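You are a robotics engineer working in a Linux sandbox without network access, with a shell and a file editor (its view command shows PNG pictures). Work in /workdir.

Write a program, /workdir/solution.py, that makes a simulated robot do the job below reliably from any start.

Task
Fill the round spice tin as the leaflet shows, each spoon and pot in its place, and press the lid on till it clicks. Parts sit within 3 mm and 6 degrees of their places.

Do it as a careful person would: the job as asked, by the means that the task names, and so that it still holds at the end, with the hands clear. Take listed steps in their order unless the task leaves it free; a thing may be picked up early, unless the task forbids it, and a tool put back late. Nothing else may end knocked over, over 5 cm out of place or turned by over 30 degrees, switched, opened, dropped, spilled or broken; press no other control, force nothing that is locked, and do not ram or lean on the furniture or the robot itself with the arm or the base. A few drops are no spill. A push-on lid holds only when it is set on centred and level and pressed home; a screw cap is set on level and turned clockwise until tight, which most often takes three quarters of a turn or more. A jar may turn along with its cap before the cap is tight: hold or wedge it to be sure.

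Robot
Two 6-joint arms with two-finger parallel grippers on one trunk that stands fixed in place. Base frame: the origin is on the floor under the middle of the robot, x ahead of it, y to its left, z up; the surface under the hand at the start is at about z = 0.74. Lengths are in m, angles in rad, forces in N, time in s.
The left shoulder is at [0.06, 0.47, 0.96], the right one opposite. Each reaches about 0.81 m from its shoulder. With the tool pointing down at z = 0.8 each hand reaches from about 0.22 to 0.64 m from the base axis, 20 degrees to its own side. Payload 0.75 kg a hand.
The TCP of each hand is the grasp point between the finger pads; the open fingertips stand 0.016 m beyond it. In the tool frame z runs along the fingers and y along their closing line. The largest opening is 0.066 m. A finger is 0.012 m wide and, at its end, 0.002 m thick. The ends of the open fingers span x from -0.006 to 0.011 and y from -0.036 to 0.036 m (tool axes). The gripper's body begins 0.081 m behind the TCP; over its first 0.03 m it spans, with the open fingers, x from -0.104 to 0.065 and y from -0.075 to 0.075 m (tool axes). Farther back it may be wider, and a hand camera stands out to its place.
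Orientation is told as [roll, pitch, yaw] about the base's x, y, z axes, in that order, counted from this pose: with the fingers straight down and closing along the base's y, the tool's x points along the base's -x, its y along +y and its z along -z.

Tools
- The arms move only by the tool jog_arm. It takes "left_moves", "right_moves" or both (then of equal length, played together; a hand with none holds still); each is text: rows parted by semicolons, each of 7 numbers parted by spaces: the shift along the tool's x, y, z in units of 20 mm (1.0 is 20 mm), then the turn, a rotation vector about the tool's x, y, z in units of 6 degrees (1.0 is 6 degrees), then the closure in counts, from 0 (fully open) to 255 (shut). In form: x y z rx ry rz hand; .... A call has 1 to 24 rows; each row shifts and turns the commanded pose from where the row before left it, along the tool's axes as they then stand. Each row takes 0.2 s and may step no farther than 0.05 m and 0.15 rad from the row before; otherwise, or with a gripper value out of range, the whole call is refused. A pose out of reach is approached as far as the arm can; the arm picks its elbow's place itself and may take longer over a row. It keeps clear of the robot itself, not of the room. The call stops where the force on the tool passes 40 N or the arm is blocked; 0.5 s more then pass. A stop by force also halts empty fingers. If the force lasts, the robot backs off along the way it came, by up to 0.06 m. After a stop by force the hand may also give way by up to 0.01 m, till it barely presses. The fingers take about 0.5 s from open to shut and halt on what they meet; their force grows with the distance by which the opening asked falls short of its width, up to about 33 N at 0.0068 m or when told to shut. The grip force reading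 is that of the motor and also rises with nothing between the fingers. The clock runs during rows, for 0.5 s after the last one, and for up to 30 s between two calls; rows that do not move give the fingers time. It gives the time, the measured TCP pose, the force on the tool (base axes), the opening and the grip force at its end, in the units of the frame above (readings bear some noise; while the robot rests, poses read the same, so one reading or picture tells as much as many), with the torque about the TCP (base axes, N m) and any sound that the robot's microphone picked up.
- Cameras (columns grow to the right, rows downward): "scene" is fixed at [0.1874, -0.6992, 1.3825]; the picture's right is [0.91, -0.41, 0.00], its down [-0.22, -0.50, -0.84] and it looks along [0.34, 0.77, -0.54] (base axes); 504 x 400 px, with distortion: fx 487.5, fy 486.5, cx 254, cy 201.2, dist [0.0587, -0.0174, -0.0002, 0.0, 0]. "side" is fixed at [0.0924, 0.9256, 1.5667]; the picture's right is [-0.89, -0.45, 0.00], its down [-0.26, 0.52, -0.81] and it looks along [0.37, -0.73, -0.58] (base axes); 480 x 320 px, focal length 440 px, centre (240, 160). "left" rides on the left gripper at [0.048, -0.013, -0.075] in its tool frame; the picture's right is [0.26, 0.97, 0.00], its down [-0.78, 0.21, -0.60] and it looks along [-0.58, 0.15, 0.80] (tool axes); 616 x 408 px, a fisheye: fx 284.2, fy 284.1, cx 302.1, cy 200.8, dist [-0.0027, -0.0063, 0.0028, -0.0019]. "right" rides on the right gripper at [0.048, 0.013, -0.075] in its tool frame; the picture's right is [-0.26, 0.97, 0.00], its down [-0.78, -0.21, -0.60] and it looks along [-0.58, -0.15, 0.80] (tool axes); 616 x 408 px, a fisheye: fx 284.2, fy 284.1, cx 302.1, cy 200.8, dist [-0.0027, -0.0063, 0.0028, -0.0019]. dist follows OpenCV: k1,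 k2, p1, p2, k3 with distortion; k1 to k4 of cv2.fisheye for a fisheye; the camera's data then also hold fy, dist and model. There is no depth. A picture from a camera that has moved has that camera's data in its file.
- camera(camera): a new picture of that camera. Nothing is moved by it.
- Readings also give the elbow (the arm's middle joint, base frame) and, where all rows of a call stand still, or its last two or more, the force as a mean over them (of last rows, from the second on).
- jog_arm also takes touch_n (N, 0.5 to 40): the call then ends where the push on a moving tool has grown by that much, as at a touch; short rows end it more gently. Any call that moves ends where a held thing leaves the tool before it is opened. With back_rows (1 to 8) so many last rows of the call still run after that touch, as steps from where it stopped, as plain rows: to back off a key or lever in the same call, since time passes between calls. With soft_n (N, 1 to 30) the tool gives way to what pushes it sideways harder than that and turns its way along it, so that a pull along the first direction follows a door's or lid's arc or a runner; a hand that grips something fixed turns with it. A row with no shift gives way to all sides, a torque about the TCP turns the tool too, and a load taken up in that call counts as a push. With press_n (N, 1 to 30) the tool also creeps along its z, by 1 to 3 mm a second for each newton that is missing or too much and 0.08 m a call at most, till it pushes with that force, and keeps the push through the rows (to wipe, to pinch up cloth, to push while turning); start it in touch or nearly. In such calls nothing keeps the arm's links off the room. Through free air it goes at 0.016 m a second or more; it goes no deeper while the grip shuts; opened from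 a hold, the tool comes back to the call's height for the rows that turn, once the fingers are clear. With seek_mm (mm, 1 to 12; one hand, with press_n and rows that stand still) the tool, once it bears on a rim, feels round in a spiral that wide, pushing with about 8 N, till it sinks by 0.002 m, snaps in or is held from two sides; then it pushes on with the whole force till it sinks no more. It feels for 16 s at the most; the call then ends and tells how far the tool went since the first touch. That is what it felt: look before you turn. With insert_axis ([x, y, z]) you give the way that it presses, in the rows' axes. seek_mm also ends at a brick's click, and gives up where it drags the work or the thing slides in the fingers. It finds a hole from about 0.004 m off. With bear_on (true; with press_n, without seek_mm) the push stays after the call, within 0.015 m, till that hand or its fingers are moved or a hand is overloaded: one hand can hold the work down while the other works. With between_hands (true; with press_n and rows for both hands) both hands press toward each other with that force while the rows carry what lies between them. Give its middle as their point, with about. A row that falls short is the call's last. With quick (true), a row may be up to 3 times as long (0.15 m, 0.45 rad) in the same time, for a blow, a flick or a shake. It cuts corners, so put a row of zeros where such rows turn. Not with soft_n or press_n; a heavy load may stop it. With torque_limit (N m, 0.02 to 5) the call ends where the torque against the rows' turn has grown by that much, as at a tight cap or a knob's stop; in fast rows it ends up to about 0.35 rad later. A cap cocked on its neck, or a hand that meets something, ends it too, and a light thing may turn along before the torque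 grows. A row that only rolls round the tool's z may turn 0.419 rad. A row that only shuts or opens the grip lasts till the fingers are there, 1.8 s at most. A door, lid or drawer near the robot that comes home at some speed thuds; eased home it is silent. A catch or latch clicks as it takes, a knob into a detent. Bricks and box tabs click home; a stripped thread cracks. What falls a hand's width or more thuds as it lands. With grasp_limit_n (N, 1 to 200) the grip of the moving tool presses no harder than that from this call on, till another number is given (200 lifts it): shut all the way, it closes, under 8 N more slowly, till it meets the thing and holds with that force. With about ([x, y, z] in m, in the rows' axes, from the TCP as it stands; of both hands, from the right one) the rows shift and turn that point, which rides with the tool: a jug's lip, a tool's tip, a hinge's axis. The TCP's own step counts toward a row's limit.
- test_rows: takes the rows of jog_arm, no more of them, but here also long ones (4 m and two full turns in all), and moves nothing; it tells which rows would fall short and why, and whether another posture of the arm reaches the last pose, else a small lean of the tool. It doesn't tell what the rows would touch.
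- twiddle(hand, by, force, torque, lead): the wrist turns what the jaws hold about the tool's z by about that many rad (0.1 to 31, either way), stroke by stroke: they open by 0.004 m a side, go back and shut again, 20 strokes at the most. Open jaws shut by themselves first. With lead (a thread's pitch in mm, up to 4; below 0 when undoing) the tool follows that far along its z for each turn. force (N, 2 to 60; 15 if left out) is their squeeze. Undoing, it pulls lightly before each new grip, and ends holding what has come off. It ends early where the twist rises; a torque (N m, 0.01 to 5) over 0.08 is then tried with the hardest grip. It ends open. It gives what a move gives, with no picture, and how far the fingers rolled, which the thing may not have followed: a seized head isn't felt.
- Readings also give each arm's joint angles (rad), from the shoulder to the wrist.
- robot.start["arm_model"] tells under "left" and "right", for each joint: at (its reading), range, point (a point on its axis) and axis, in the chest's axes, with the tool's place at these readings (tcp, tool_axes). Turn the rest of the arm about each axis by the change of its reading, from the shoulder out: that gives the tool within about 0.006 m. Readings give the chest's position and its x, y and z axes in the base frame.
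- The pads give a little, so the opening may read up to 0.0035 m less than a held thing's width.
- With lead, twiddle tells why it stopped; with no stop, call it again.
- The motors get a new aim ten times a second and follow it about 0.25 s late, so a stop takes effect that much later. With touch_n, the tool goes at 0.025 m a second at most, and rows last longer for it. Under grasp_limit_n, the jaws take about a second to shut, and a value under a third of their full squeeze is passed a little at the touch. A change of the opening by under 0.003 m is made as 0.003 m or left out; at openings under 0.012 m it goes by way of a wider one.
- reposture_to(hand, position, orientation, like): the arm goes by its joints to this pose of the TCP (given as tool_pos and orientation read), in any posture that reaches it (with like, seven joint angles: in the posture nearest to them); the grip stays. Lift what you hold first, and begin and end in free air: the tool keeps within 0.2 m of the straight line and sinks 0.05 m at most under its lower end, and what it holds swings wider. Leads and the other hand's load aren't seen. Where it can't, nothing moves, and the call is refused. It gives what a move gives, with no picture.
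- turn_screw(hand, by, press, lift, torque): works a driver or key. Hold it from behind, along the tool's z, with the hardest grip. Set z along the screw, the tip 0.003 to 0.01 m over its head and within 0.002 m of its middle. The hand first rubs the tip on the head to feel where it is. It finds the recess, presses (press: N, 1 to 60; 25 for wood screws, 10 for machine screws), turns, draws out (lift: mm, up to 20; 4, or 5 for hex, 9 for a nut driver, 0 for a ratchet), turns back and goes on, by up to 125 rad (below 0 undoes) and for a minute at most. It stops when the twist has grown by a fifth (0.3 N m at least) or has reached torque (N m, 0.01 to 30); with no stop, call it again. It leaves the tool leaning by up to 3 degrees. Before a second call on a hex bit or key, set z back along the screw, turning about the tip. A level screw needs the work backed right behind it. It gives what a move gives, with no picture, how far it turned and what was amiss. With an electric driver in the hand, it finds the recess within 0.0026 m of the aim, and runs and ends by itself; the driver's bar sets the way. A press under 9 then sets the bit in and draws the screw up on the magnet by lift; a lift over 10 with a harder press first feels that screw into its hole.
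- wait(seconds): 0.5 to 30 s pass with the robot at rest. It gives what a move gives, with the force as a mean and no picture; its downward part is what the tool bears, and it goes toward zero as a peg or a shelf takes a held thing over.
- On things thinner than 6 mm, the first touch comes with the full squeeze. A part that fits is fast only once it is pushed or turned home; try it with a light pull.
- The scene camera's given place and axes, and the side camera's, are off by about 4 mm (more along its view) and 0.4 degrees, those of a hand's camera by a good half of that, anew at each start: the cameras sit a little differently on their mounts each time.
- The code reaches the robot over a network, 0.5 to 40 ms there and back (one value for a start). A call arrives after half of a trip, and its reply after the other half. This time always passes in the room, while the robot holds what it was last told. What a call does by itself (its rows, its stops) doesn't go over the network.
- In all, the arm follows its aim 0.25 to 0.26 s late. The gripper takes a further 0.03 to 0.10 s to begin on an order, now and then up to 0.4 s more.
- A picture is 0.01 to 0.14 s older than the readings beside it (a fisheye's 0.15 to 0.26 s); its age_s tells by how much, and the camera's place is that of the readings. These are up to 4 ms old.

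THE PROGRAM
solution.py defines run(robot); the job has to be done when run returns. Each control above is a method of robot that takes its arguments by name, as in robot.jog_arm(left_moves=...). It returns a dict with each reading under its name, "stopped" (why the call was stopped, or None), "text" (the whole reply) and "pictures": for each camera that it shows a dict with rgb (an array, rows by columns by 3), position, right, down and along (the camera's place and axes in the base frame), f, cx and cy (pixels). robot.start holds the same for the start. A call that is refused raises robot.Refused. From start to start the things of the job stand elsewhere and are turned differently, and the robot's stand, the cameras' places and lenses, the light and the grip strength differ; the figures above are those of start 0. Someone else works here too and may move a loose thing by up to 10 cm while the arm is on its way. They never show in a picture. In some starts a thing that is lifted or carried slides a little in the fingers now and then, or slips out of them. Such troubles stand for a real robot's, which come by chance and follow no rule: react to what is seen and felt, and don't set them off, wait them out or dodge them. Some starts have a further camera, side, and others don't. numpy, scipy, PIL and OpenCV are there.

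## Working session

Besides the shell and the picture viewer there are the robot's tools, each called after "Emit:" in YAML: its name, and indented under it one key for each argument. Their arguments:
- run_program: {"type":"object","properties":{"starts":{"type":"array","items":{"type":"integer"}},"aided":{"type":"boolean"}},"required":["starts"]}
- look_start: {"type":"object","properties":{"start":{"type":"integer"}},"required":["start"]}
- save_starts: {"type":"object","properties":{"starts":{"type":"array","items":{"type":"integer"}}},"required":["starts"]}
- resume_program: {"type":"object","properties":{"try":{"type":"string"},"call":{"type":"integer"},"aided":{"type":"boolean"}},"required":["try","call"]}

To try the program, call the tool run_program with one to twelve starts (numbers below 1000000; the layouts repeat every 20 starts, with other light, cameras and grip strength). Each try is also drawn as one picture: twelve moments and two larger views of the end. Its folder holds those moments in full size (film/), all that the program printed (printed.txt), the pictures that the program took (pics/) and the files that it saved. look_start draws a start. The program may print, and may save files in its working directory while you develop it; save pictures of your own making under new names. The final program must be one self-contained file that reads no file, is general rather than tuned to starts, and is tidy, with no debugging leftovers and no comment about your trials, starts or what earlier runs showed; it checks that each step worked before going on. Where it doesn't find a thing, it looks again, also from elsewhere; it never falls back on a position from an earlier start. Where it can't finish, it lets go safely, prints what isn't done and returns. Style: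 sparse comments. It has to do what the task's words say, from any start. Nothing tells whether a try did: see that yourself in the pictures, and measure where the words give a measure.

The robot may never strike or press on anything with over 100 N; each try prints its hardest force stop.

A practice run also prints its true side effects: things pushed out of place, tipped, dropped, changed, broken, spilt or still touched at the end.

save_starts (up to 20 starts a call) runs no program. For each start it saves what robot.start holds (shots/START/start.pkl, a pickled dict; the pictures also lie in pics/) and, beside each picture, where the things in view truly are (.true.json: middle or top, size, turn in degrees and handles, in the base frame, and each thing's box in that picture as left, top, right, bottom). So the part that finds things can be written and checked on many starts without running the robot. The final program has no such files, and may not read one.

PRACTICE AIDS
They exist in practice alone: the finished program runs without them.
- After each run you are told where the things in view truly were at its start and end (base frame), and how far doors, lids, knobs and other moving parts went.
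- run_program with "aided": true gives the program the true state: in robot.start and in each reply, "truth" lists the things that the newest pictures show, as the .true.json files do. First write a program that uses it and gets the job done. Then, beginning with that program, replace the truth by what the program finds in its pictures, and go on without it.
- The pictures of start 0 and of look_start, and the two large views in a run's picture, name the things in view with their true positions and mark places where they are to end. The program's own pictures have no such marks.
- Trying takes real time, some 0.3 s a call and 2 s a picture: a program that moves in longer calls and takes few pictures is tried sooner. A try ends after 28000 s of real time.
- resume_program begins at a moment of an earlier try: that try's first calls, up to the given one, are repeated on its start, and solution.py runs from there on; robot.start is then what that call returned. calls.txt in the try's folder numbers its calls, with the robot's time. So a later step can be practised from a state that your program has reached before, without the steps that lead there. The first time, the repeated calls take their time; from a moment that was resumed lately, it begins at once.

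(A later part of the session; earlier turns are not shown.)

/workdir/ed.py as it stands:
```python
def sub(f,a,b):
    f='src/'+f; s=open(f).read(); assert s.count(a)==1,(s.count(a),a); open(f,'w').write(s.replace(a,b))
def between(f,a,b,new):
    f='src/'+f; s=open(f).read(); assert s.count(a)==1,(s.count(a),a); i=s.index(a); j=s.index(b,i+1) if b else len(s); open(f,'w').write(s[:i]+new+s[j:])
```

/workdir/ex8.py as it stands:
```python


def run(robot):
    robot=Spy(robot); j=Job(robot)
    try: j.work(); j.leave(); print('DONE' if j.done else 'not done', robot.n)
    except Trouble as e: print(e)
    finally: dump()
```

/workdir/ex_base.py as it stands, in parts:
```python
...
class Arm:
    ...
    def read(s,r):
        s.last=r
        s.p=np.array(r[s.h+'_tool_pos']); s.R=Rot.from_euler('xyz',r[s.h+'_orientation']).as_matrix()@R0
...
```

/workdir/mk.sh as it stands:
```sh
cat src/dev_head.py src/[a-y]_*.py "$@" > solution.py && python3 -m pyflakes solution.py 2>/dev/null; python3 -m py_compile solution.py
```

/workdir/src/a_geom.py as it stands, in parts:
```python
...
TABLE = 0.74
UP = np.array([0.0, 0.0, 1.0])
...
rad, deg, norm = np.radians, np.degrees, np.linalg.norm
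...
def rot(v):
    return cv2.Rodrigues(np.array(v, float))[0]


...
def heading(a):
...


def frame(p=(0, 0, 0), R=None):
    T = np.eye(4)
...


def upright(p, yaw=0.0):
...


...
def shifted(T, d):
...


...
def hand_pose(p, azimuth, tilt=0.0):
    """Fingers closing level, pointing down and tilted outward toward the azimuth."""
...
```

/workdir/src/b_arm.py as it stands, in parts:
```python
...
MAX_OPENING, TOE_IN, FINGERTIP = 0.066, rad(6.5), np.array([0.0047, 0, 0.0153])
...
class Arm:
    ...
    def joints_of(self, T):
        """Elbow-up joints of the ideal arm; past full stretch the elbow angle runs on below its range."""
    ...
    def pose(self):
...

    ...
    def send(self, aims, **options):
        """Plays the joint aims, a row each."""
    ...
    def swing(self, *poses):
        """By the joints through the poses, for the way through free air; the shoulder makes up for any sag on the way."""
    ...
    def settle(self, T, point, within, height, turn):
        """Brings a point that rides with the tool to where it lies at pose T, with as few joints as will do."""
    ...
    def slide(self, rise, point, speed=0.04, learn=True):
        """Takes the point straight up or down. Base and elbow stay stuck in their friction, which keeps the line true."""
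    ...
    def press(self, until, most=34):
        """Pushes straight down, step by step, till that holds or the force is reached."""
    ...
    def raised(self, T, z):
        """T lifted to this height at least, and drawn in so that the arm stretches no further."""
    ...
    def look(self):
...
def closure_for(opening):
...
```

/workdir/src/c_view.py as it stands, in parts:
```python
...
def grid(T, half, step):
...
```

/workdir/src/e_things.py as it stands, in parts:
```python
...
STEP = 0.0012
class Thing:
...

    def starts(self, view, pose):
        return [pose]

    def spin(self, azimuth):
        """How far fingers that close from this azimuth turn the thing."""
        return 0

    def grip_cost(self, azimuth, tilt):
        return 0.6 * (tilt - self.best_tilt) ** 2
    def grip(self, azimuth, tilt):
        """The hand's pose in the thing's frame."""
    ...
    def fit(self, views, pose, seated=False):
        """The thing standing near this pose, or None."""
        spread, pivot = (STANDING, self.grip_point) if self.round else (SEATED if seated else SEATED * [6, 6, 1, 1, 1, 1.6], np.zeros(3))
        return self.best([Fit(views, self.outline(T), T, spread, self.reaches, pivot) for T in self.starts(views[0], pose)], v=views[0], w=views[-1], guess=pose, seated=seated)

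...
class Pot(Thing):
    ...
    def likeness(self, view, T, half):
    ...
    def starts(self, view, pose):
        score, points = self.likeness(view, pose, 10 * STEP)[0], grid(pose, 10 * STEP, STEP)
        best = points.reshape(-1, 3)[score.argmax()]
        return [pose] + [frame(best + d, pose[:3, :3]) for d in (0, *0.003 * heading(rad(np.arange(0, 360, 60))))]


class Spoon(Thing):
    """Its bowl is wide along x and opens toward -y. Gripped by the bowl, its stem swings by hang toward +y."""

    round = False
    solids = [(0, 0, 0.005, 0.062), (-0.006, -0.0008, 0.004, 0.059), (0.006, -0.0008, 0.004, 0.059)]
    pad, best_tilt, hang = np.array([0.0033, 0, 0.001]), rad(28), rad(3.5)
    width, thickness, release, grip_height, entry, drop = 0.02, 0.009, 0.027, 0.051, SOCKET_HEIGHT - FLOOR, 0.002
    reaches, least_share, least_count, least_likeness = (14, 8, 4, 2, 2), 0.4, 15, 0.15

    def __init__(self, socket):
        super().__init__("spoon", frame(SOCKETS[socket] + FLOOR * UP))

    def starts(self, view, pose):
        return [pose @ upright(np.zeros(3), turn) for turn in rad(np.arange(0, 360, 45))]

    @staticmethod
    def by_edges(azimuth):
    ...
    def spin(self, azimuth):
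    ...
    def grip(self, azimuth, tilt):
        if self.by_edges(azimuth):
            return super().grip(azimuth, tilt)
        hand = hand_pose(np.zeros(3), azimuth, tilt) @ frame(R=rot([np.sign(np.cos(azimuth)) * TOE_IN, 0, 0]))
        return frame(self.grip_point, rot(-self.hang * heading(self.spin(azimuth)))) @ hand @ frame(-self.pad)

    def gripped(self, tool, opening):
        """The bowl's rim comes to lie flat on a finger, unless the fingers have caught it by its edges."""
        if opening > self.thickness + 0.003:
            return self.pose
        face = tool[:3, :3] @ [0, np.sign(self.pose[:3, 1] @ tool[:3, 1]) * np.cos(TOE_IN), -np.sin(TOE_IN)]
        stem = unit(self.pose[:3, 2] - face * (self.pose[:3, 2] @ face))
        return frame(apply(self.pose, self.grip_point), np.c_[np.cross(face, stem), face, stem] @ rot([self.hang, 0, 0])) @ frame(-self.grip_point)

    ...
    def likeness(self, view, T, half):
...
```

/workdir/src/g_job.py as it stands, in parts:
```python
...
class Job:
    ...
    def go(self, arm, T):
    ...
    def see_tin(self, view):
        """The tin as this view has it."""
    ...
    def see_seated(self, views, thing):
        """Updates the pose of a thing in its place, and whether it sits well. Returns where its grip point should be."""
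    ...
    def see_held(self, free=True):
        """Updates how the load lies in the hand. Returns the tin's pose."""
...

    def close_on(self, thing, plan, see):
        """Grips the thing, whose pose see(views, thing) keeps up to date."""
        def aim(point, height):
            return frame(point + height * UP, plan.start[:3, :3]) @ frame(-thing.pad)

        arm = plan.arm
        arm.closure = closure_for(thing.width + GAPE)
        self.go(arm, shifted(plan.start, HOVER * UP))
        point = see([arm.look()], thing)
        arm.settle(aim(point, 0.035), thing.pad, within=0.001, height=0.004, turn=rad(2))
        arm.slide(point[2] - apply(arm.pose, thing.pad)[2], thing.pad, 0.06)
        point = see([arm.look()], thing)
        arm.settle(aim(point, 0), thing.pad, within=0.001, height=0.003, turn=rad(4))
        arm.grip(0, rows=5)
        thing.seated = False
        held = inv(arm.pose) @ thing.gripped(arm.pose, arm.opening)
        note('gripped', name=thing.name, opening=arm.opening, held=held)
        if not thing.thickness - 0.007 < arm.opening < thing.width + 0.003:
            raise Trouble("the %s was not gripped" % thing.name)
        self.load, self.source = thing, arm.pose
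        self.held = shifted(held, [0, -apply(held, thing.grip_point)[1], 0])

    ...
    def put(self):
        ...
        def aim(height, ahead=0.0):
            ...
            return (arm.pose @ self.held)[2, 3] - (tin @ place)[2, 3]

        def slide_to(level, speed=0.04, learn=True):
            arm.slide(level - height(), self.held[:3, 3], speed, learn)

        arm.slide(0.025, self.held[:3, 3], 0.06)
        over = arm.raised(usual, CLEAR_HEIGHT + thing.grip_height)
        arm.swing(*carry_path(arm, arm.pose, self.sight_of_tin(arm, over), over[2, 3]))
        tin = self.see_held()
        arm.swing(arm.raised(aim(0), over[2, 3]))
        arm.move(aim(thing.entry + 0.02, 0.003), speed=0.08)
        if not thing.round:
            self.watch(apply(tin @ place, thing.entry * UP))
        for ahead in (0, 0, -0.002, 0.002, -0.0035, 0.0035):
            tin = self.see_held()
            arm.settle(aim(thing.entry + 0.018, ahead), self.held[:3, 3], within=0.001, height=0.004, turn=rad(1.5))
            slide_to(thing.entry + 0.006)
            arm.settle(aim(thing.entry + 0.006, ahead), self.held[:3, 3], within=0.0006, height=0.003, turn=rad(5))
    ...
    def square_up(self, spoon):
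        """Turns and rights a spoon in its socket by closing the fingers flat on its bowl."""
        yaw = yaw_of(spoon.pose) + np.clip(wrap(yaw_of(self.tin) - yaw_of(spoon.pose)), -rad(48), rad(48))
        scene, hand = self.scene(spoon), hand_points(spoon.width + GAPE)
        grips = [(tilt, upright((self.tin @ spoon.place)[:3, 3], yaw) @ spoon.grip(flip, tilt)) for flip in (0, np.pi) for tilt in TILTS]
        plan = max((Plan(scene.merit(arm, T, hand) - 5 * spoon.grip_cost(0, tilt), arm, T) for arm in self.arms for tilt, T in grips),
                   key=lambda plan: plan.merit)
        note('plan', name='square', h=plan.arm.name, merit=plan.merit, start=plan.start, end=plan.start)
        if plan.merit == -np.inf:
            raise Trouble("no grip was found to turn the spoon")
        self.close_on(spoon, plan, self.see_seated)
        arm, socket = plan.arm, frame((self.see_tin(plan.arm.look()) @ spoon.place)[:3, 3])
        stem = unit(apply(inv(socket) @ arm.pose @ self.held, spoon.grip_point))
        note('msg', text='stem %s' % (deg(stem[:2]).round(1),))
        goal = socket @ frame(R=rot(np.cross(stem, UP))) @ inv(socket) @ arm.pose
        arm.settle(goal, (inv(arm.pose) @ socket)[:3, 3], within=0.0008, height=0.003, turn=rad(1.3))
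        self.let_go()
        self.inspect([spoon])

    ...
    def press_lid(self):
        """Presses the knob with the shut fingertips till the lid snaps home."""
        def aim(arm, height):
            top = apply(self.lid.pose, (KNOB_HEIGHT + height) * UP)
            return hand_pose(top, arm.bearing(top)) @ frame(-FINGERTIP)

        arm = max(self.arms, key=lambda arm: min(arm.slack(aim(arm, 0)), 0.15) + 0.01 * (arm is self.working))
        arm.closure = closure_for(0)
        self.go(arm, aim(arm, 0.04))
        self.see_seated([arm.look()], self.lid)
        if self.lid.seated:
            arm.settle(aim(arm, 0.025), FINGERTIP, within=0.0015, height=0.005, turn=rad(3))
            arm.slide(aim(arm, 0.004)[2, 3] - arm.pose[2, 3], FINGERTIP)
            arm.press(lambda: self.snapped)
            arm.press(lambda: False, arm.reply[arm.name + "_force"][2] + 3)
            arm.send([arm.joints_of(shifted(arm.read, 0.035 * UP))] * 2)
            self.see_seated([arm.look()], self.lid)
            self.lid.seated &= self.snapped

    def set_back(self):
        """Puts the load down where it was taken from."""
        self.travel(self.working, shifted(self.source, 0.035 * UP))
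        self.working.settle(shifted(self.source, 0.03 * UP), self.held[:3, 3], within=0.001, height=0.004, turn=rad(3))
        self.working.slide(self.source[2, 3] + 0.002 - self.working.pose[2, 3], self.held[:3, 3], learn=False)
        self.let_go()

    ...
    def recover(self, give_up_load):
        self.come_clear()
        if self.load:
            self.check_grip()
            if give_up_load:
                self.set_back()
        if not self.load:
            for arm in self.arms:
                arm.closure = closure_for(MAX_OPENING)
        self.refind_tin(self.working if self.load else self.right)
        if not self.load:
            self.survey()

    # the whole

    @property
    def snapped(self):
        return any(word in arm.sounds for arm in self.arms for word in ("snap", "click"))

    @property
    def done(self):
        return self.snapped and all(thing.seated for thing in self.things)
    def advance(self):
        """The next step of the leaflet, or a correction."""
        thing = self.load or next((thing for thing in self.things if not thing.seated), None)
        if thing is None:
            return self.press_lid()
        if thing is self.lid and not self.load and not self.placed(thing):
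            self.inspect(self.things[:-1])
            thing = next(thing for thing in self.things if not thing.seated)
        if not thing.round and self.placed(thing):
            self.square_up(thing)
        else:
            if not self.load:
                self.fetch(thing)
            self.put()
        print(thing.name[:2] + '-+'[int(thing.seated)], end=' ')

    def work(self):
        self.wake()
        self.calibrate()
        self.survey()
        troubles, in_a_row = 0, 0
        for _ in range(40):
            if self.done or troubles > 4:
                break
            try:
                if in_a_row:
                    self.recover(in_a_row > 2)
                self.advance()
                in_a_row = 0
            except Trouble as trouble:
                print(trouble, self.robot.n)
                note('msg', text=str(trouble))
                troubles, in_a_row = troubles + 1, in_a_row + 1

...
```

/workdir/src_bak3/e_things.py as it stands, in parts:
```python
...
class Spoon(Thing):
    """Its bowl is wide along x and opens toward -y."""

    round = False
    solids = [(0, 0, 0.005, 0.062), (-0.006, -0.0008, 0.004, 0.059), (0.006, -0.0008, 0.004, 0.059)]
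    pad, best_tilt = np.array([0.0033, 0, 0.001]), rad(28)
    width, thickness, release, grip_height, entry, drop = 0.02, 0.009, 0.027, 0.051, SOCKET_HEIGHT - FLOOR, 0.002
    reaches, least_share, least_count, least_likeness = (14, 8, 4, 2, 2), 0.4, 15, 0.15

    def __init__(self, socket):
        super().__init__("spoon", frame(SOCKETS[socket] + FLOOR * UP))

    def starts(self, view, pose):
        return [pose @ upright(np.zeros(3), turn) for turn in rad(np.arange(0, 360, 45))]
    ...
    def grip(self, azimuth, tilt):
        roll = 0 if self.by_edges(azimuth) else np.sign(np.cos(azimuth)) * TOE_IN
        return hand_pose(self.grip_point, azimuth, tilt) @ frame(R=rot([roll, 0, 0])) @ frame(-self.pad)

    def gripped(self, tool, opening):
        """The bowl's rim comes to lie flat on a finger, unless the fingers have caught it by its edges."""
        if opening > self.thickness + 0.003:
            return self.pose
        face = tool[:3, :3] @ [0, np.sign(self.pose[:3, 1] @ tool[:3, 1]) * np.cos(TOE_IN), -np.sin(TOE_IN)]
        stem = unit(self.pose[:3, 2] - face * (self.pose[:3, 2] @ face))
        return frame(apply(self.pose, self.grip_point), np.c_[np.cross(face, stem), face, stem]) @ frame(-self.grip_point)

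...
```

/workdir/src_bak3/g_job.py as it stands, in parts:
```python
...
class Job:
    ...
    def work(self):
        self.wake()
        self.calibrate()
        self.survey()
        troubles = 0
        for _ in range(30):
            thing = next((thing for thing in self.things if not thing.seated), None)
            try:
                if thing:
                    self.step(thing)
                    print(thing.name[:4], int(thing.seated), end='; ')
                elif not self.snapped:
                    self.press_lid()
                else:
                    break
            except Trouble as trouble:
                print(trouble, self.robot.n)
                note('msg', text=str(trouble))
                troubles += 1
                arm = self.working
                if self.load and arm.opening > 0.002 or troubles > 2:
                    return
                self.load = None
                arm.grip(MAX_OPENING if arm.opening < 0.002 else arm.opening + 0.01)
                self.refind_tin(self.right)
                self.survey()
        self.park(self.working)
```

```bash
cd /workdir && cat > /tmp/e4.py <<'E'
from ed import *
sub('e_things.py','''        if self.by_edges(azimuth):
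            return super().grip(azimuth, tilt)
        hand = hand_pose(np.zeros(3), azimuth, tilt) @ frame(R=rot([np.sign(np.cos(azimuth)) * TOE_IN, 0, 0]))
        return frame(self.grip_point, rot(-self.hang * heading(self.spin(azimuth)))) @ hand @ frame(-self.pad)
''','''        roll = 0 if self.by_edges(azimuth) else np.sign(np.cos(azimuth)) * TOE_IN
        return hand_pose(self.grip_point, azimuth, tilt) @ frame(R=rot([roll, 0, 0])) @ frame(-self.pad)
''')
sub('e_things.py',"np.c_[np.cross(face, stem), face, stem] @ rot([self.hang, 0, 0]))","np.c_[np.cross(face, stem), face, stem])")
sub('e_things.py',''' Gripped by the bowl, its stem swings by hang toward +y.''','')
sub('e_things.py',"pad, best_tilt, hang = np.array([0.0033, 0, 0.001]), rad(28), rad(3.5)","pad, best_tilt = np.array([0.0033, 0, 0.001]), rad(28)")
sub('e_things.py','''    def starts(self, view, pose):
        return [pose]
''','''    def starts(self, view, pose):
        return [pose]

    def likeliest(self, view, pose):
        """The pose shifted to the spot nearby that looks most like the thing's."""
        score = self.likeness(view, frame(pose[:3, 3]), 12 * STEP)[0]
        return frame(grid(frame(pose[:3, 3]), 12 * STEP, STEP).reshape(-1, 3)[score.argmax()], pose[:3, :3])
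''')
sub('e_things.py','''        score, points = self.likeness(view, pose, 10 * STEP)[0], grid(pose, 10 * STEP, STEP)
        best = points.reshape(-1, 3)[score.argmax()]
        return [pose] + [frame(best + d, pose[:3, :3]) for d in (0, *0.003 * heading(rad(np.arange(0, 360, 60))))]
''','''        best = self.likeliest(view, pose)
        return [pose, best] + [shifted(best, d) for d in 0.003 * heading(rad(np.arange(0, 360, 60)))]
''')
sub('e_things.py','''        return [pose @ upright(np.zeros(3), turn) for turn in rad(np.arange(0, 360, 45))]
''','''        spots = [pose] if pose[2, 3] < TABLE + 0.006 and self.placed else [pose, self.likeliest(view, pose)]
        return [T @ upright(np.zeros(3), turn) for T in spots for turn in rad(np.arange(0, 360, 45))]
'''.replace(' and self.placed',''))
sub('e_things.py',"spots = [pose] if pose[2, 3] < TABLE + 0.006 else [pose, self.likeliest(view, pose)]","spots = [pose] if seated else [pose, self.likeliest(view, pose)]")
s=open('src/e_things.py').read().replace('def starts(self, view, pose):','def starts(self, view, pose, seated):').replace('self.starts(views[0], pose)]','self.starts(views[0], pose, seated)]'); open('src/e_things.py','w').write(s)
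sub('g_job.py','''        tin = self.see_held()
        arm.swing(arm.raised(aim(0)''','''        tin = self.see_held() if thing.round else self.see_tin(arm.look())
        arm.swing(arm.raised(aim(0)''')
between('g_job.py','        arm.closure = closure_for(0)\n        self.go(arm, aim(arm, 0.04))','    def set_back','''        arm.closure = closure_for(MAX_OPENING)
        self.go(arm, aim(arm, 0.04))
        self.see_seated([arm.look()], self.lid)
        if self.lid.seated:
            arm.grip(0, rows=4)
            arm.settle(aim(arm, 0.025), FINGERTIP, within=0.0015, height=0.005, turn=rad(3))
            arm.slide(aim(arm, 0.004)[2, 3] - arm.pose[2, 3], FINGERTIP)
            arm.press(lambda: self.snapped)
            arm.press(lambda: False, arm.reply[arm.name + "_force"][2] + 3)
            arm.send([arm.joints_of(shifted(arm.read, 0.035 * UP))] * 2)
            self.lid.seated = self.snapped

''')
sub('g_job.py','''    def close_on(self, thing, plan, see):''','''    def close_on(self, thing, plan, see, force=200):''')
sub('g_job.py','''        arm.grip(0, rows=5)
        thing.seated''','''        arm.grip(0, rows=5 if force > 8 else 12, grasp_limit_n=force)
        thing.seated''')
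sub('g_job.py','self.close_on(spoon, plan, self.see_seated)','self.close_on(spoon, plan, self.see_seated, force=5)')
sub('g_job.py','troubles > 4','troubles > 2')
E
python3 /tmp/e4.py; sh mk.sh ex8.py; grep -n "grasp_limit" *.py src/*.py | grep -v solution | head
```

```text
src/g_job.py:276:        arm.grip(0, rows=5 if force > 8 else 12, grasp_limit_n=force)
```

Emit:
run_program:
  starts: [2,3,4,5,6,7,8,10]
  aided: true

```text
start 2: the program ran to its end; ended at 978 s after 621 calls; force stops 0; side effects: none; picture: runs/023_start2/film.png
truly, at the start (base frame, m): spice tin middle [0.398, -0.123, 0.762], turned -90.0 degrees; salt pot middle [0.413, 0.125, 0.767], turned 88.0 degrees; chilli pot middle [0.499, 0.033, 0.767], turned 98.0 degrees; turmeric pot middle [0.34, 0.147, 0.767], turned 82.0 degrees; cardamom pot middle [0.297, 0.067, 0.767], turned 90.0 degrees; cumin pot middle [0.564, 0.149, 0.767], turned 98.0 degrees; pepper pot middle [0.379, 0.042, 0.767], turned 87.0 degrees; coriander pot middle [0.483, 0.142, 0.767], turned 99.0 degrees; spice spoon middle [0.644, 0.15, 0.779], turned -81.0 degrees; spice spoon middle [0.655, 0.081, 0.779], turned -81.0 degrees; spice tin lid middle [0.63, -0.128, 0.772], turned 86.0 degrees; mister pump middle [0.409, 0.215, 0.817], turned -90.0 degrees; mister cap middle [0.33, 0.225, 0.765], turned 90.0 degrees; mister collar middle [0.41, 0.28, 0.76], turned 90.0 degrees; kulfi cone middle [0.426, -0.319, 0.764], turned -90.0 degrees; mister bottle middle [0.39, 0.362, 0.81], turned -90.0 degrees
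truly, at the end (base frame, m): spice tin middle [0.393, -0.124, 0.762], turned -92.0 degrees; salt pot middle [0.393, -0.123, 0.771], turned -3.0 degrees; chilli pot middle [0.39, -0.188, 0.771], turned -64.0 degrees; turmeric pot middle [0.448, -0.159, 0.771], turned -67.0 degrees; cardamom pot middle [0.45, -0.094, 0.771], turned -19.0 degrees; cumin pot middle [0.396, -0.059, 0.771], turned -24.0 degrees; pepper pot middle [0.338, -0.089, 0.771], turned 65.0 degrees; coriander pot middle [0.336, -0.153, 0.771], turned -2.0 degrees; spice spoon middle [0.351, -0.19, 0.775], turned -91.0 degrees; spice spoon middle [0.316, -0.121, 0.775], turned -90.0 degrees; spice tin lid middle [0.393, -0.124, 0.806], turned 38.0 degrees; mister pump middle [0.409, 0.215, 0.817], turned -90.0 degrees; mister bottle middle [0.39, 0.362, 0.81], turned -90.0 degrees; kulfi cone middle [0.426, -0.319, 0.764], turned -90.0 degrees; cone lid middle [0.317, -0.33, 0.75], turned 90.0 degrees; spray button middle [0.33, 0.288, 0.756], turned -90.0 degrees
sp- sp+ sp+ sa+ ca+ tu+ ch+ co+ pe+ cu+ the lid was not seen in the hand 494
the lid was not seen in the hand 505
li+ li+ li+ DONE 621

start 3: the program ran to its end; ended at 1029 s after 632 calls; force stops 0; side effects: none; picture: runs/023_start3/film.png
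truly, at the start (base frame, m): spice tin middle [0.411, -0.119, 0.762], turned -78.0 degrees; salt pot middle [0.396, 0.145, 0.767], turned 105.0 degrees; chilli pot middle [0.534, 0.048, 0.767], turned 80.0 degrees; turmeric pot middle [0.301, 0.126, 0.767], turned 86.0 degrees; cardamom pot middle [0.328, 0.047, 0.767], turned 91.0 degrees; cumin pot middle [0.558, 0.143, 0.767], turned 80.0 degrees; pepper pot middle [0.447, 0.046, 0.767], turned 100.0 degrees; coriander pot middle [0.479, 0.141, 0.767], turned 80.0 degrees; spice spoon middle [0.661, 0.125, 0.779], turned -86.0 degrees; spice spoon middle [0.666, 0.055, 0.779], turned -86.0 degrees; spice tin lid middle [0.649, -0.115, 0.772], turned 90.0 degrees; mister pump middle [0.409, 0.215, 0.817], turned -90.0 degrees; mister cap middle [0.33, 0.225, 0.765], turned 90.0 degrees; kulfi cone middle [0.426, -0.319, 0.764], turned -90.0 degrees; spray button middle [0.33, 0.288, 0.756], turned -90.0 degrees; cone lid middle [0.317, -0.33, 0.75], turned 90.0 degrees
truly, at the end (base frame, m): spice tin middle [0.399, -0.13, 0.762], turned -82.0 degrees; salt pot middle [0.399, -0.129, 0.771], turned -30.0 degrees; chilli pot middle [0.407, -0.193, 0.771], turned -82.0 degrees; turmeric pot middle [0.459, -0.154, 0.771], turned -19.0 degrees; cardamom pot middle [0.45, -0.089, 0.771], turned -8.0 degrees; cumin pot middle [0.39, -0.066, 0.771], turned -41.0 degrees; pepper pot middle [0.339, -0.105, 0.771], turned 57.0 degrees; coriander pot middle [0.349, -0.17, 0.771], turned -20.0 degrees; spice spoon middle [0.37, -0.201, 0.775], turned -82.0 degrees; spice spoon middle [0.322, -0.14, 0.775], turned -81.0 degrees; spice tin lid middle [0.649, -0.115, 0.772], turned 90.0 degrees; mister pump middle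 [0.409, 0.215, 0.817], turned -90.0 degrees; mister bottle middle [0.39, 0.362, 0.81], turned -90.0 degrees; kulfi cone middle [0.426, -0.319, 0.764], turned -90.0 degrees; mister cap middle [0.33, 0.225, 0.765], turned 90.0 degrees; cone lid middle [0.317, -0.33, 0.75], turned 90.0 degrees
sp- sp- sp- sp+ sp+ sa+ ca+ the turmeric pot is not where it was 375
tu+ ch+ co+ pe+ cu+ the lid was not seen in the hand 615
the lid was not seen in the hand 623
not done 632

start 4: the program ran to its end; ended at 489 s after 282 calls; force stops 0; side effects: none; picture: runs/023_start4/film.png
truly, at the start (base frame, m): spice tin middle [0.41, -0.118, 0.762], turned -99.0 degrees; salt pot middle [0.403, 0.124, 0.767], turned 120.0 degrees; chilli pot middle [0.486, 0.053, 0.767], turned 86.0 degrees; turmeric pot middle [0.299, 0.141, 0.767], turned 84.0 degrees; cardamom pot middle [0.297, 0.055, 0.767], turned 96.0 degrees; cumin pot middle [0.559, 0.152, 0.767], turned 94.0 degrees; pepper pot middle [0.378, 0.043, 0.767], turned 91.0 degrees; coriander pot middle [0.485, 0.125, 0.767], turned 90.0 degrees; spice spoon middle [0.663, 0.129, 0.779], turned -94.0 degrees; spice spoon middle [0.658, 0.059, 0.779], turned -94.0 degrees; spice tin lid middle [0.655, -0.113, 0.772], turned 89.0 degrees; mister pump middle [0.409, 0.215, 0.817], turned -90.0 degrees; mister cap middle [0.33, 0.225, 0.765], turned 90.0 degrees; kulfi cone middle [0.426, -0.319, 0.764], turned -90.0 degrees; cone lid middle [0.317, -0.33, 0.75], turned 90.0 degrees; mister collar middle [0.41, 0.28, 0.76], turned 90.0 degrees
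truly, at the end (base frame, m): spice tin middle [0.407, -0.118, 0.762], turned -101.0 degrees; salt pot middle [0.403, 0.124, 0.767], turned 120.0 degrees; chilli pot middle [0.486, 0.053, 0.767], turned 86.0 degrees; turmeric pot middle [0.299, 0.141, 0.767], turned 84.0 degrees; cardamom pot middle [0.297, 0.055, 0.767], turned 96.0 degrees; cumin pot middle [0.559, 0.152, 0.767], turned 94.0 degrees; pepper pot middle [0.378, 0.043, 0.767], turned 91.0 degrees; coriander pot middle [0.485, 0.125, 0.767], turned 90.0 degrees; spice spoon middle [0.356, -0.179, 0.775], turned -100.0 degrees; spice spoon middle [0.657, 0.06, 0.779], turned -95.0 degrees; spice tin lid middle [0.655, -0.113, 0.772], turned 89.0 degrees; mister pump middle [0.409, 0.215, 0.817], turned -90.0 degrees; mister bottle middle [0.39, 0.362, 0.81], turned -90.0 degrees; spray button middle [0.33, 0.288, 0.756], turned -90.0 degrees; kulfi cone middle [0.426, -0.319, 0.764], turned -90.0 degrees; cone lid middle [0.317, -0.33, 0.75], turned 90.0 degrees
sp- sp- the spoon is not in its place 198
the spoon is not where it was 240
the spoon is not where it was 281
not done 282

start 5: the program ran to its end; ended at 781 s after 471 calls; force stops 0; side effects: none; picture: runs/023_start5/film.png
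truly, at the start (base frame, m): spice tin middle [0.391, -0.125, 0.762], turned -93.0 degrees; salt pot middle [0.403, 0.143, 0.767], turned 106.0 degrees; chilli pot middle [0.524, 0.029, 0.767], turned 75.0 degrees; turmeric pot middle [0.313, 0.139, 0.767], turned 79.0 degrees; cardamom pot middle [0.319, 0.028, 0.767], turned 117.0 degrees; cumin pot middle [0.555, 0.141, 0.767], turned 95.0 degrees; pepper pot middle [0.406, 0.059, 0.767], turned 74.0 degrees; coriander pot middle [0.48, 0.141, 0.767], turned 77.0 degrees; spice spoon middle [0.685, 0.141, 0.779], turned -95.0 degrees; spice spoon middle [0.68, 0.071, 0.779], turned -95.0 degrees; spice tin lid middle [0.649, -0.136, 0.772], turned 91.0 degrees; mister pump middle [0.409, 0.215, 0.817], turned -90.0 degrees; mister cap middle [0.33, 0.225, 0.765], turned 90.0 degrees; spray button middle [0.33, 0.288, 0.756], turned -90.0 degrees; mister collar middle [0.41, 0.28, 0.76], turned 90.0 degrees; cone lid middle [0.317, -0.33, 0.75], turned 90.0 degrees
truly, at the end (base frame, m): spice tin middle [0.391, -0.124, 0.762], turned -93.0 degrees; salt pot middle [0.392, -0.123, 0.771], turned -20.0 degrees; chilli pot middle [0.388, -0.188, 0.771], turned -19.0 degrees; turmeric pot middle [0.445, -0.159, 0.771], turned -56.0 degrees; cardamom pot middle [0.449, -0.095, 0.771], turned -3.0 degrees; cumin pot middle [0.555, 0.141, 0.767], turned 95.0 degrees; pepper pot middle [0.396, -0.065, 0.775], turned 18.0 degrees; coriander pot middle [0.334, -0.153, 0.771], turned -34.0 degrees; spice spoon middle [0.349, -0.189, 0.775], turned -92.0 degrees; spice spoon middle [0.314, -0.119, 0.775], turned -95.0 degrees; spice tin lid middle [0.649, -0.136, 0.772], turned 91.0 degrees; mister pump middle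 [0.409, 0.215, 0.817], turned -90.0 degrees; mister bottle middle [0.39, 0.362, 0.81], turned -90.0 degrees; kulfi cone middle [0.426, -0.319, 0.764], turned -90.0 degrees; spray button middle [0.33, 0.288, 0.756], turned -90.0 degrees; cone lid middle [0.317, -0.33, 0.75], turned 90.0 degrees
sp- sp+ sp+ sa+ ca+ the turmeric pot is not where it was 301
tu+ ch+ co+ the pepper pot was not seen in the hand 454
the left arm was stopped: stopped in row 5 (left hand): the held thing left the tool; the commanded pose is now the measured one 458
not done 471

start 6: the program ran to its end; ended at 930 s after 576 calls; force stops 0; side effects: none; picture: runs/023_start6/film.png
truly, at the start (base frame, m): spice tin middle [0.404, -0.112, 0.762], turned -98.0 degrees; salt pot middle [0.41, 0.126, 0.767], turned 97.0 degrees; chilli pot middle [0.486, 0.053, 0.767], turned 102.0 degrees; turmeric pot middle [0.331, 0.135, 0.767], turned 98.0 degrees; cardamom pot middle [0.318, 0.048, 0.767], turned 107.0 degrees; cumin pot middle [0.561, 0.116, 0.767], turned 84.0 degrees; pepper pot middle [0.404, 0.045, 0.767], turned 94.0 degrees; coriander pot middle [0.484, 0.142, 0.767], turned 88.0 degrees; spice spoon middle [0.677, 0.136, 0.779], turned -106.0 degrees; spice spoon middle [0.658, 0.068, 0.779], turned -106.0 degrees; spice tin lid middle [0.641, -0.12, 0.772], turned 88.0 degrees; kulfi cone middle [0.426, -0.319, 0.764], turned -90.0 degrees; cone lid middle [0.317, -0.33, 0.75], turned 90.0 degrees; duster middle [0.533, 0.616, 0.76], its own corners [[0.491, 0.579, 0.744], [0.447, 0.636, 0.756], [0.622, 0.639, 0.744], [0.596, 0.58, 0.745]], 24% lying open; blue tape gun middle [0.469, 0.883, 0.769], turned 0.0 degrees; cone rest middle [0.425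, -0.355, 0.746], turned -90.0 degrees
truly, at the end (base frame, m): spice tin middle [0.399, -0.111, 0.762], turned -103.0 degrees; salt pot middle [0.4, -0.112, 0.771], turned -34.0 degrees; chilli pot middle [0.384, -0.175, 0.771], turned 0.0 degrees; turmeric pot middle [0.446, -0.155, 0.771], turned -63.0 degrees; cardamom pot middle [0.461, -0.091, 0.771], turned -24.0 degrees; cumin pot middle [0.56, 0.115, 0.767], turned 83.0 degrees; pepper pot middle [0.352, -0.068, 0.771], turned 61.0 degrees; coriander pot middle [0.337, -0.13, 0.771], turned -77.0 degrees; spice spoon middle [0.347, -0.166, 0.775], turned -105.0 degrees; spice spoon middle [0.324, -0.094, 0.775], turned -99.0 degrees; spice tin lid middle [0.641, -0.12, 0.772], turned 88.0 degrees; mister pump middle [0.409, 0.215, 0.817], turned -90.0 degrees; mister bottle middle [0.39, 0.362, 0.81], turned -90.0 degrees; spray button middle [0.33, 0.288, 0.756], turned -90.0 degrees; mister cap middle [0.33, 0.225, 0.765], turned 90.0 degrees; mister collar middle [0.41, 0.28, 0.76], turned 90.0 degrees
sp- sp- sp+ sp- sp+ sa+ ca+ tu+ ch+ co+ pe+ the tin is not where it was 541
the tin was not found 554
the tin was not found 566
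not done 576

start 7: the program ran to its end; ended at 856 s after 523 calls; force stops 0; side effects: none; picture: runs/023_start7/film.png
truly, at the start (base frame, m): spice tin middle [0.403, -0.106, 0.762], turned -94.0 degrees; salt pot middle [0.396, 0.147, 0.767], turned 85.0 degrees; chilli pot middle [0.51, 0.046, 0.767], turned 100.0 degrees; turmeric pot middle [0.303, 0.118, 0.767], turned 88.0 degrees; cardamom pot middle [0.316, 0.044, 0.767], turned 92.0 degrees; cumin pot middle [0.558, 0.146, 0.767], turned 99.0 degrees; pepper pot middle [0.408, 0.053, 0.767], turned 85.0 degrees; coriander pot middle [0.479, 0.123, 0.767], turned 98.0 degrees; spice spoon middle [0.653, 0.136, 0.779], turned -78.0 degrees; spice spoon middle [0.668, 0.068, 0.779], turned -78.0 degrees; spice tin lid middle [0.642, -0.107, 0.772], turned 90.0 degrees; mister pump middle [0.409, 0.215, 0.817], turned -90.0 degrees; mister cap middle [0.33, 0.225, 0.765], turned 90.0 degrees; mister collar middle [0.41, 0.28, 0.76], turned 90.0 degrees; kulfi cone middle [0.426, -0.319, 0.764], turned -90.0 degrees; spray button middle [0.33, 0.288, 0.756], turned -90.0 degrees
truly, at the end (base frame, m): spice tin middle [0.404, -0.104, 0.762], turned -95.0 degrees; salt pot middle [0.404, -0.104, 0.771], turned -61.0 degrees; chilli pot middle [0.399, -0.169, 0.771], turned 75.0 degrees; turmeric pot middle [0.457, -0.142, 0.771], turned -75.0 degrees; cardamom pot middle [0.462, -0.078, 0.771], turned -30.0 degrees; cumin pot middle [0.41, -0.039, 0.771], turned -26.0 degrees; pepper pot middle [0.351, -0.067, 0.771], turned 59.0 degrees; coriander pot middle [0.346, -0.13, 0.771], turned 4.0 degrees; spice spoon middle [0.36, -0.168, 0.775], turned -95.0 degrees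; spice spoon middle [0.327, -0.097, 0.775], turned -95.0 degrees; spice tin lid middle [0.404, -0.104, 0.806], turned 45.0 degrees; mister pump middle [0.409, 0.215, 0.817], turned -90.0 degrees; mister bottle middle [0.39, 0.362, 0.81], turned -90.0 degrees; kulfi cone middle [0.426, -0.319, 0.764], turned -90.0 degrees; cone lid middle [0.317, -0.33, 0.75], turned 90.0 degrees; spray button middle [0.33, 0.288, 0.756], turned -90.0 degrees
sp+ sp+ sa+ ca+ tu+ ch+ co+ pe+ cu+ the lid was not seen in the hand 477
li+ DONE 523

start 8: the program ran to its end; ended at 1024 s after 646 calls; force stops 0; side effects: none; picture: runs/023_start8/film.png
truly, at the start (base frame, m): spice tin middle [0.394, -0.115, 0.762], turned -90.0 degrees; salt pot middle [0.403, 0.112, 0.767], turned 86.0 degrees; chilli pot middle [0.534, 0.046, 0.767], turned 121.0 degrees; turmeric pot middle [0.325, 0.12, 0.767], turned 80.0 degrees; cardamom pot middle [0.307, 0.039, 0.767], turned 79.0 degrees; cumin pot middle [0.558, 0.138, 0.767], turned 83.0 degrees; pepper pot middle [0.434, 0.041, 0.767], turned 89.0 degrees; coriander pot middle [0.483, 0.122, 0.767], turned 92.0 degrees; spice spoon middle [0.646, 0.127, 0.779], turned -65.0 degrees; spice spoon middle [0.675, 0.064, 0.779], turned -65.0 degrees; spice tin lid middle [0.628, -0.133, 0.772], turned 93.0 degrees; mister pump middle [0.409, 0.215, 0.817], turned -90.0 degrees; mister cap middle [0.33, 0.225, 0.765], turned 90.0 degrees; spray button middle [0.33, 0.288, 0.756], turned -90.0 degrees; mister collar middle [0.41, 0.28, 0.76], turned 90.0 degrees; mister board middle [0.375, 0.3, 0.786], turned -90.0 degrees
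truly, at the end (base frame, m): spice tin middle [0.391, -0.116, 0.762], turned -90.0 degrees; salt pot middle [0.392, -0.116, 0.771], turned -4.0 degrees; chilli pot middle [0.391, -0.181, 0.771], turned -69.0 degrees; turmeric pot middle [0.447, -0.149, 0.771], turned -79.0 degrees; cardamom pot middle [0.447, -0.083, 0.771], turned -40.0 degrees; cumin pot middle [0.391, -0.051, 0.771], turned -37.0 degrees; pepper pot middle [0.335, -0.084, 0.771], turned 68.0 degrees; coriander pot middle [0.336, -0.15, 0.771], turned 7.0 degrees; spice spoon middle [0.352, -0.185, 0.775], turned -91.0 degrees; spice spoon middle [0.313, -0.117, 0.775], turned -90.0 degrees; spice tin lid middle [0.391, -0.116, 0.806], turned 43.0 degrees; mister pump middle [0.409, 0.215, 0.817], turned -90.0 degrees; mister bottle middle [0.39, 0.362, 0.81], turned -90.0 degrees; kulfi cone middle [0.426, -0.319, 0.764], turned -90.0 degrees; cone lid middle [0.317, -0.33, 0.75], turned 90.0 degrees; spray button middle [0.33, 0.288, 0.756], turned -90.0 degrees
sp- sp+ sp- sp+ sa+ ca+ tu+ the right arm was stopped: stopped in row 11 (right hand): the held thing left the tool; the commanded pose is now the measured one 395
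the chilli pot has slipped out 395
ch+ co+ pe+ cu+ li+ DONE 646

start 10: the program ran to its end; ended at 317 s after 199 calls; force stops 0; side effects: none; picture: runs/023_start10/film.png
truly, at the start (base frame, m): spice tin middle [0.402, -0.118, 0.762], turned -81.0 degrees; salt pot middle [0.411, 0.128, 0.767], turned 94.0 degrees; chilli pot middle [0.488, 0.045, 0.767], turned 78.0 degrees; turmeric pot middle [0.298, 0.111, 0.767], turned 95.0 degrees; cardamom pot middle [0.337, 0.036, 0.767], turned 91.0 degrees; cumin pot middle [0.558, 0.128, 0.767], turned 95.0 degrees; pepper pot middle [0.409, 0.051, 0.767], turned 97.0 degrees; coriander pot middle [0.48, 0.151, 0.767], turned 88.0 degrees; spice spoon middle [0.66, 0.126, 0.779], turned -92.0 degrees; spice spoon middle [0.659, 0.056, 0.779], turned -92.0 degrees; spice tin lid middle [0.637, -0.131, 0.772], turned 89.0 degrees; kulfi cone middle [0.426, -0.319, 0.764], turned -90.0 degrees; cone lid middle [0.317, -0.33, 0.75], turned 90.0 degrees; cone rest middle [0.425, -0.355, 0.746], turned -90.0 degrees; kulfi cone middle [0.426, -0.391, 0.764], turned -90.0 degrees; mister pump middle [0.409, 0.215, 0.817], turned -90.0 degrees
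truly, at the end (base frame, m): spice tin middle [0.402, -0.118, 0.762], turned -81.0 degrees; salt pot middle [0.411, 0.128, 0.767], turned 94.0 degrees; chilli pot middle [0.488, 0.045, 0.767], turned 78.0 degrees; turmeric pot middle [0.298, 0.111, 0.767], turned 95.0 degrees; cardamom pot middle [0.337, 0.036, 0.767], turned 91.0 degrees; cumin pot middle [0.558, 0.128, 0.767], turned 95.0 degrees; pepper pot middle [0.409, 0.051, 0.767], turned 97.0 degrees; coriander pot middle [0.48, 0.151, 0.767], turned 88.0 degrees; spice spoon middle [0.69, 0.161, 0.744], turned 166.0 degrees; spice spoon middle [0.329, -0.123, 0.819], turned -99.0 degrees; spice tin lid middle [0.637, -0.131, 0.772], turned 89.0 degrees; mister pump middle [0.409, 0.215, 0.817], turned -90.0 degrees; mister bottle middle [0.39, 0.362, 0.81], turned -90.0 degrees; spray button middle [0.33, 0.288, 0.756], turned -90.0 degrees; mister cap middle [0.33, 0.225, 0.765], turned 90.0 degrees; cone lid middle [0.317, -0.33, 0.75], turned 90.0 degrees
the tin is not where it was 163
the tin was not found 177
the tin was not found 189
not done 199
```

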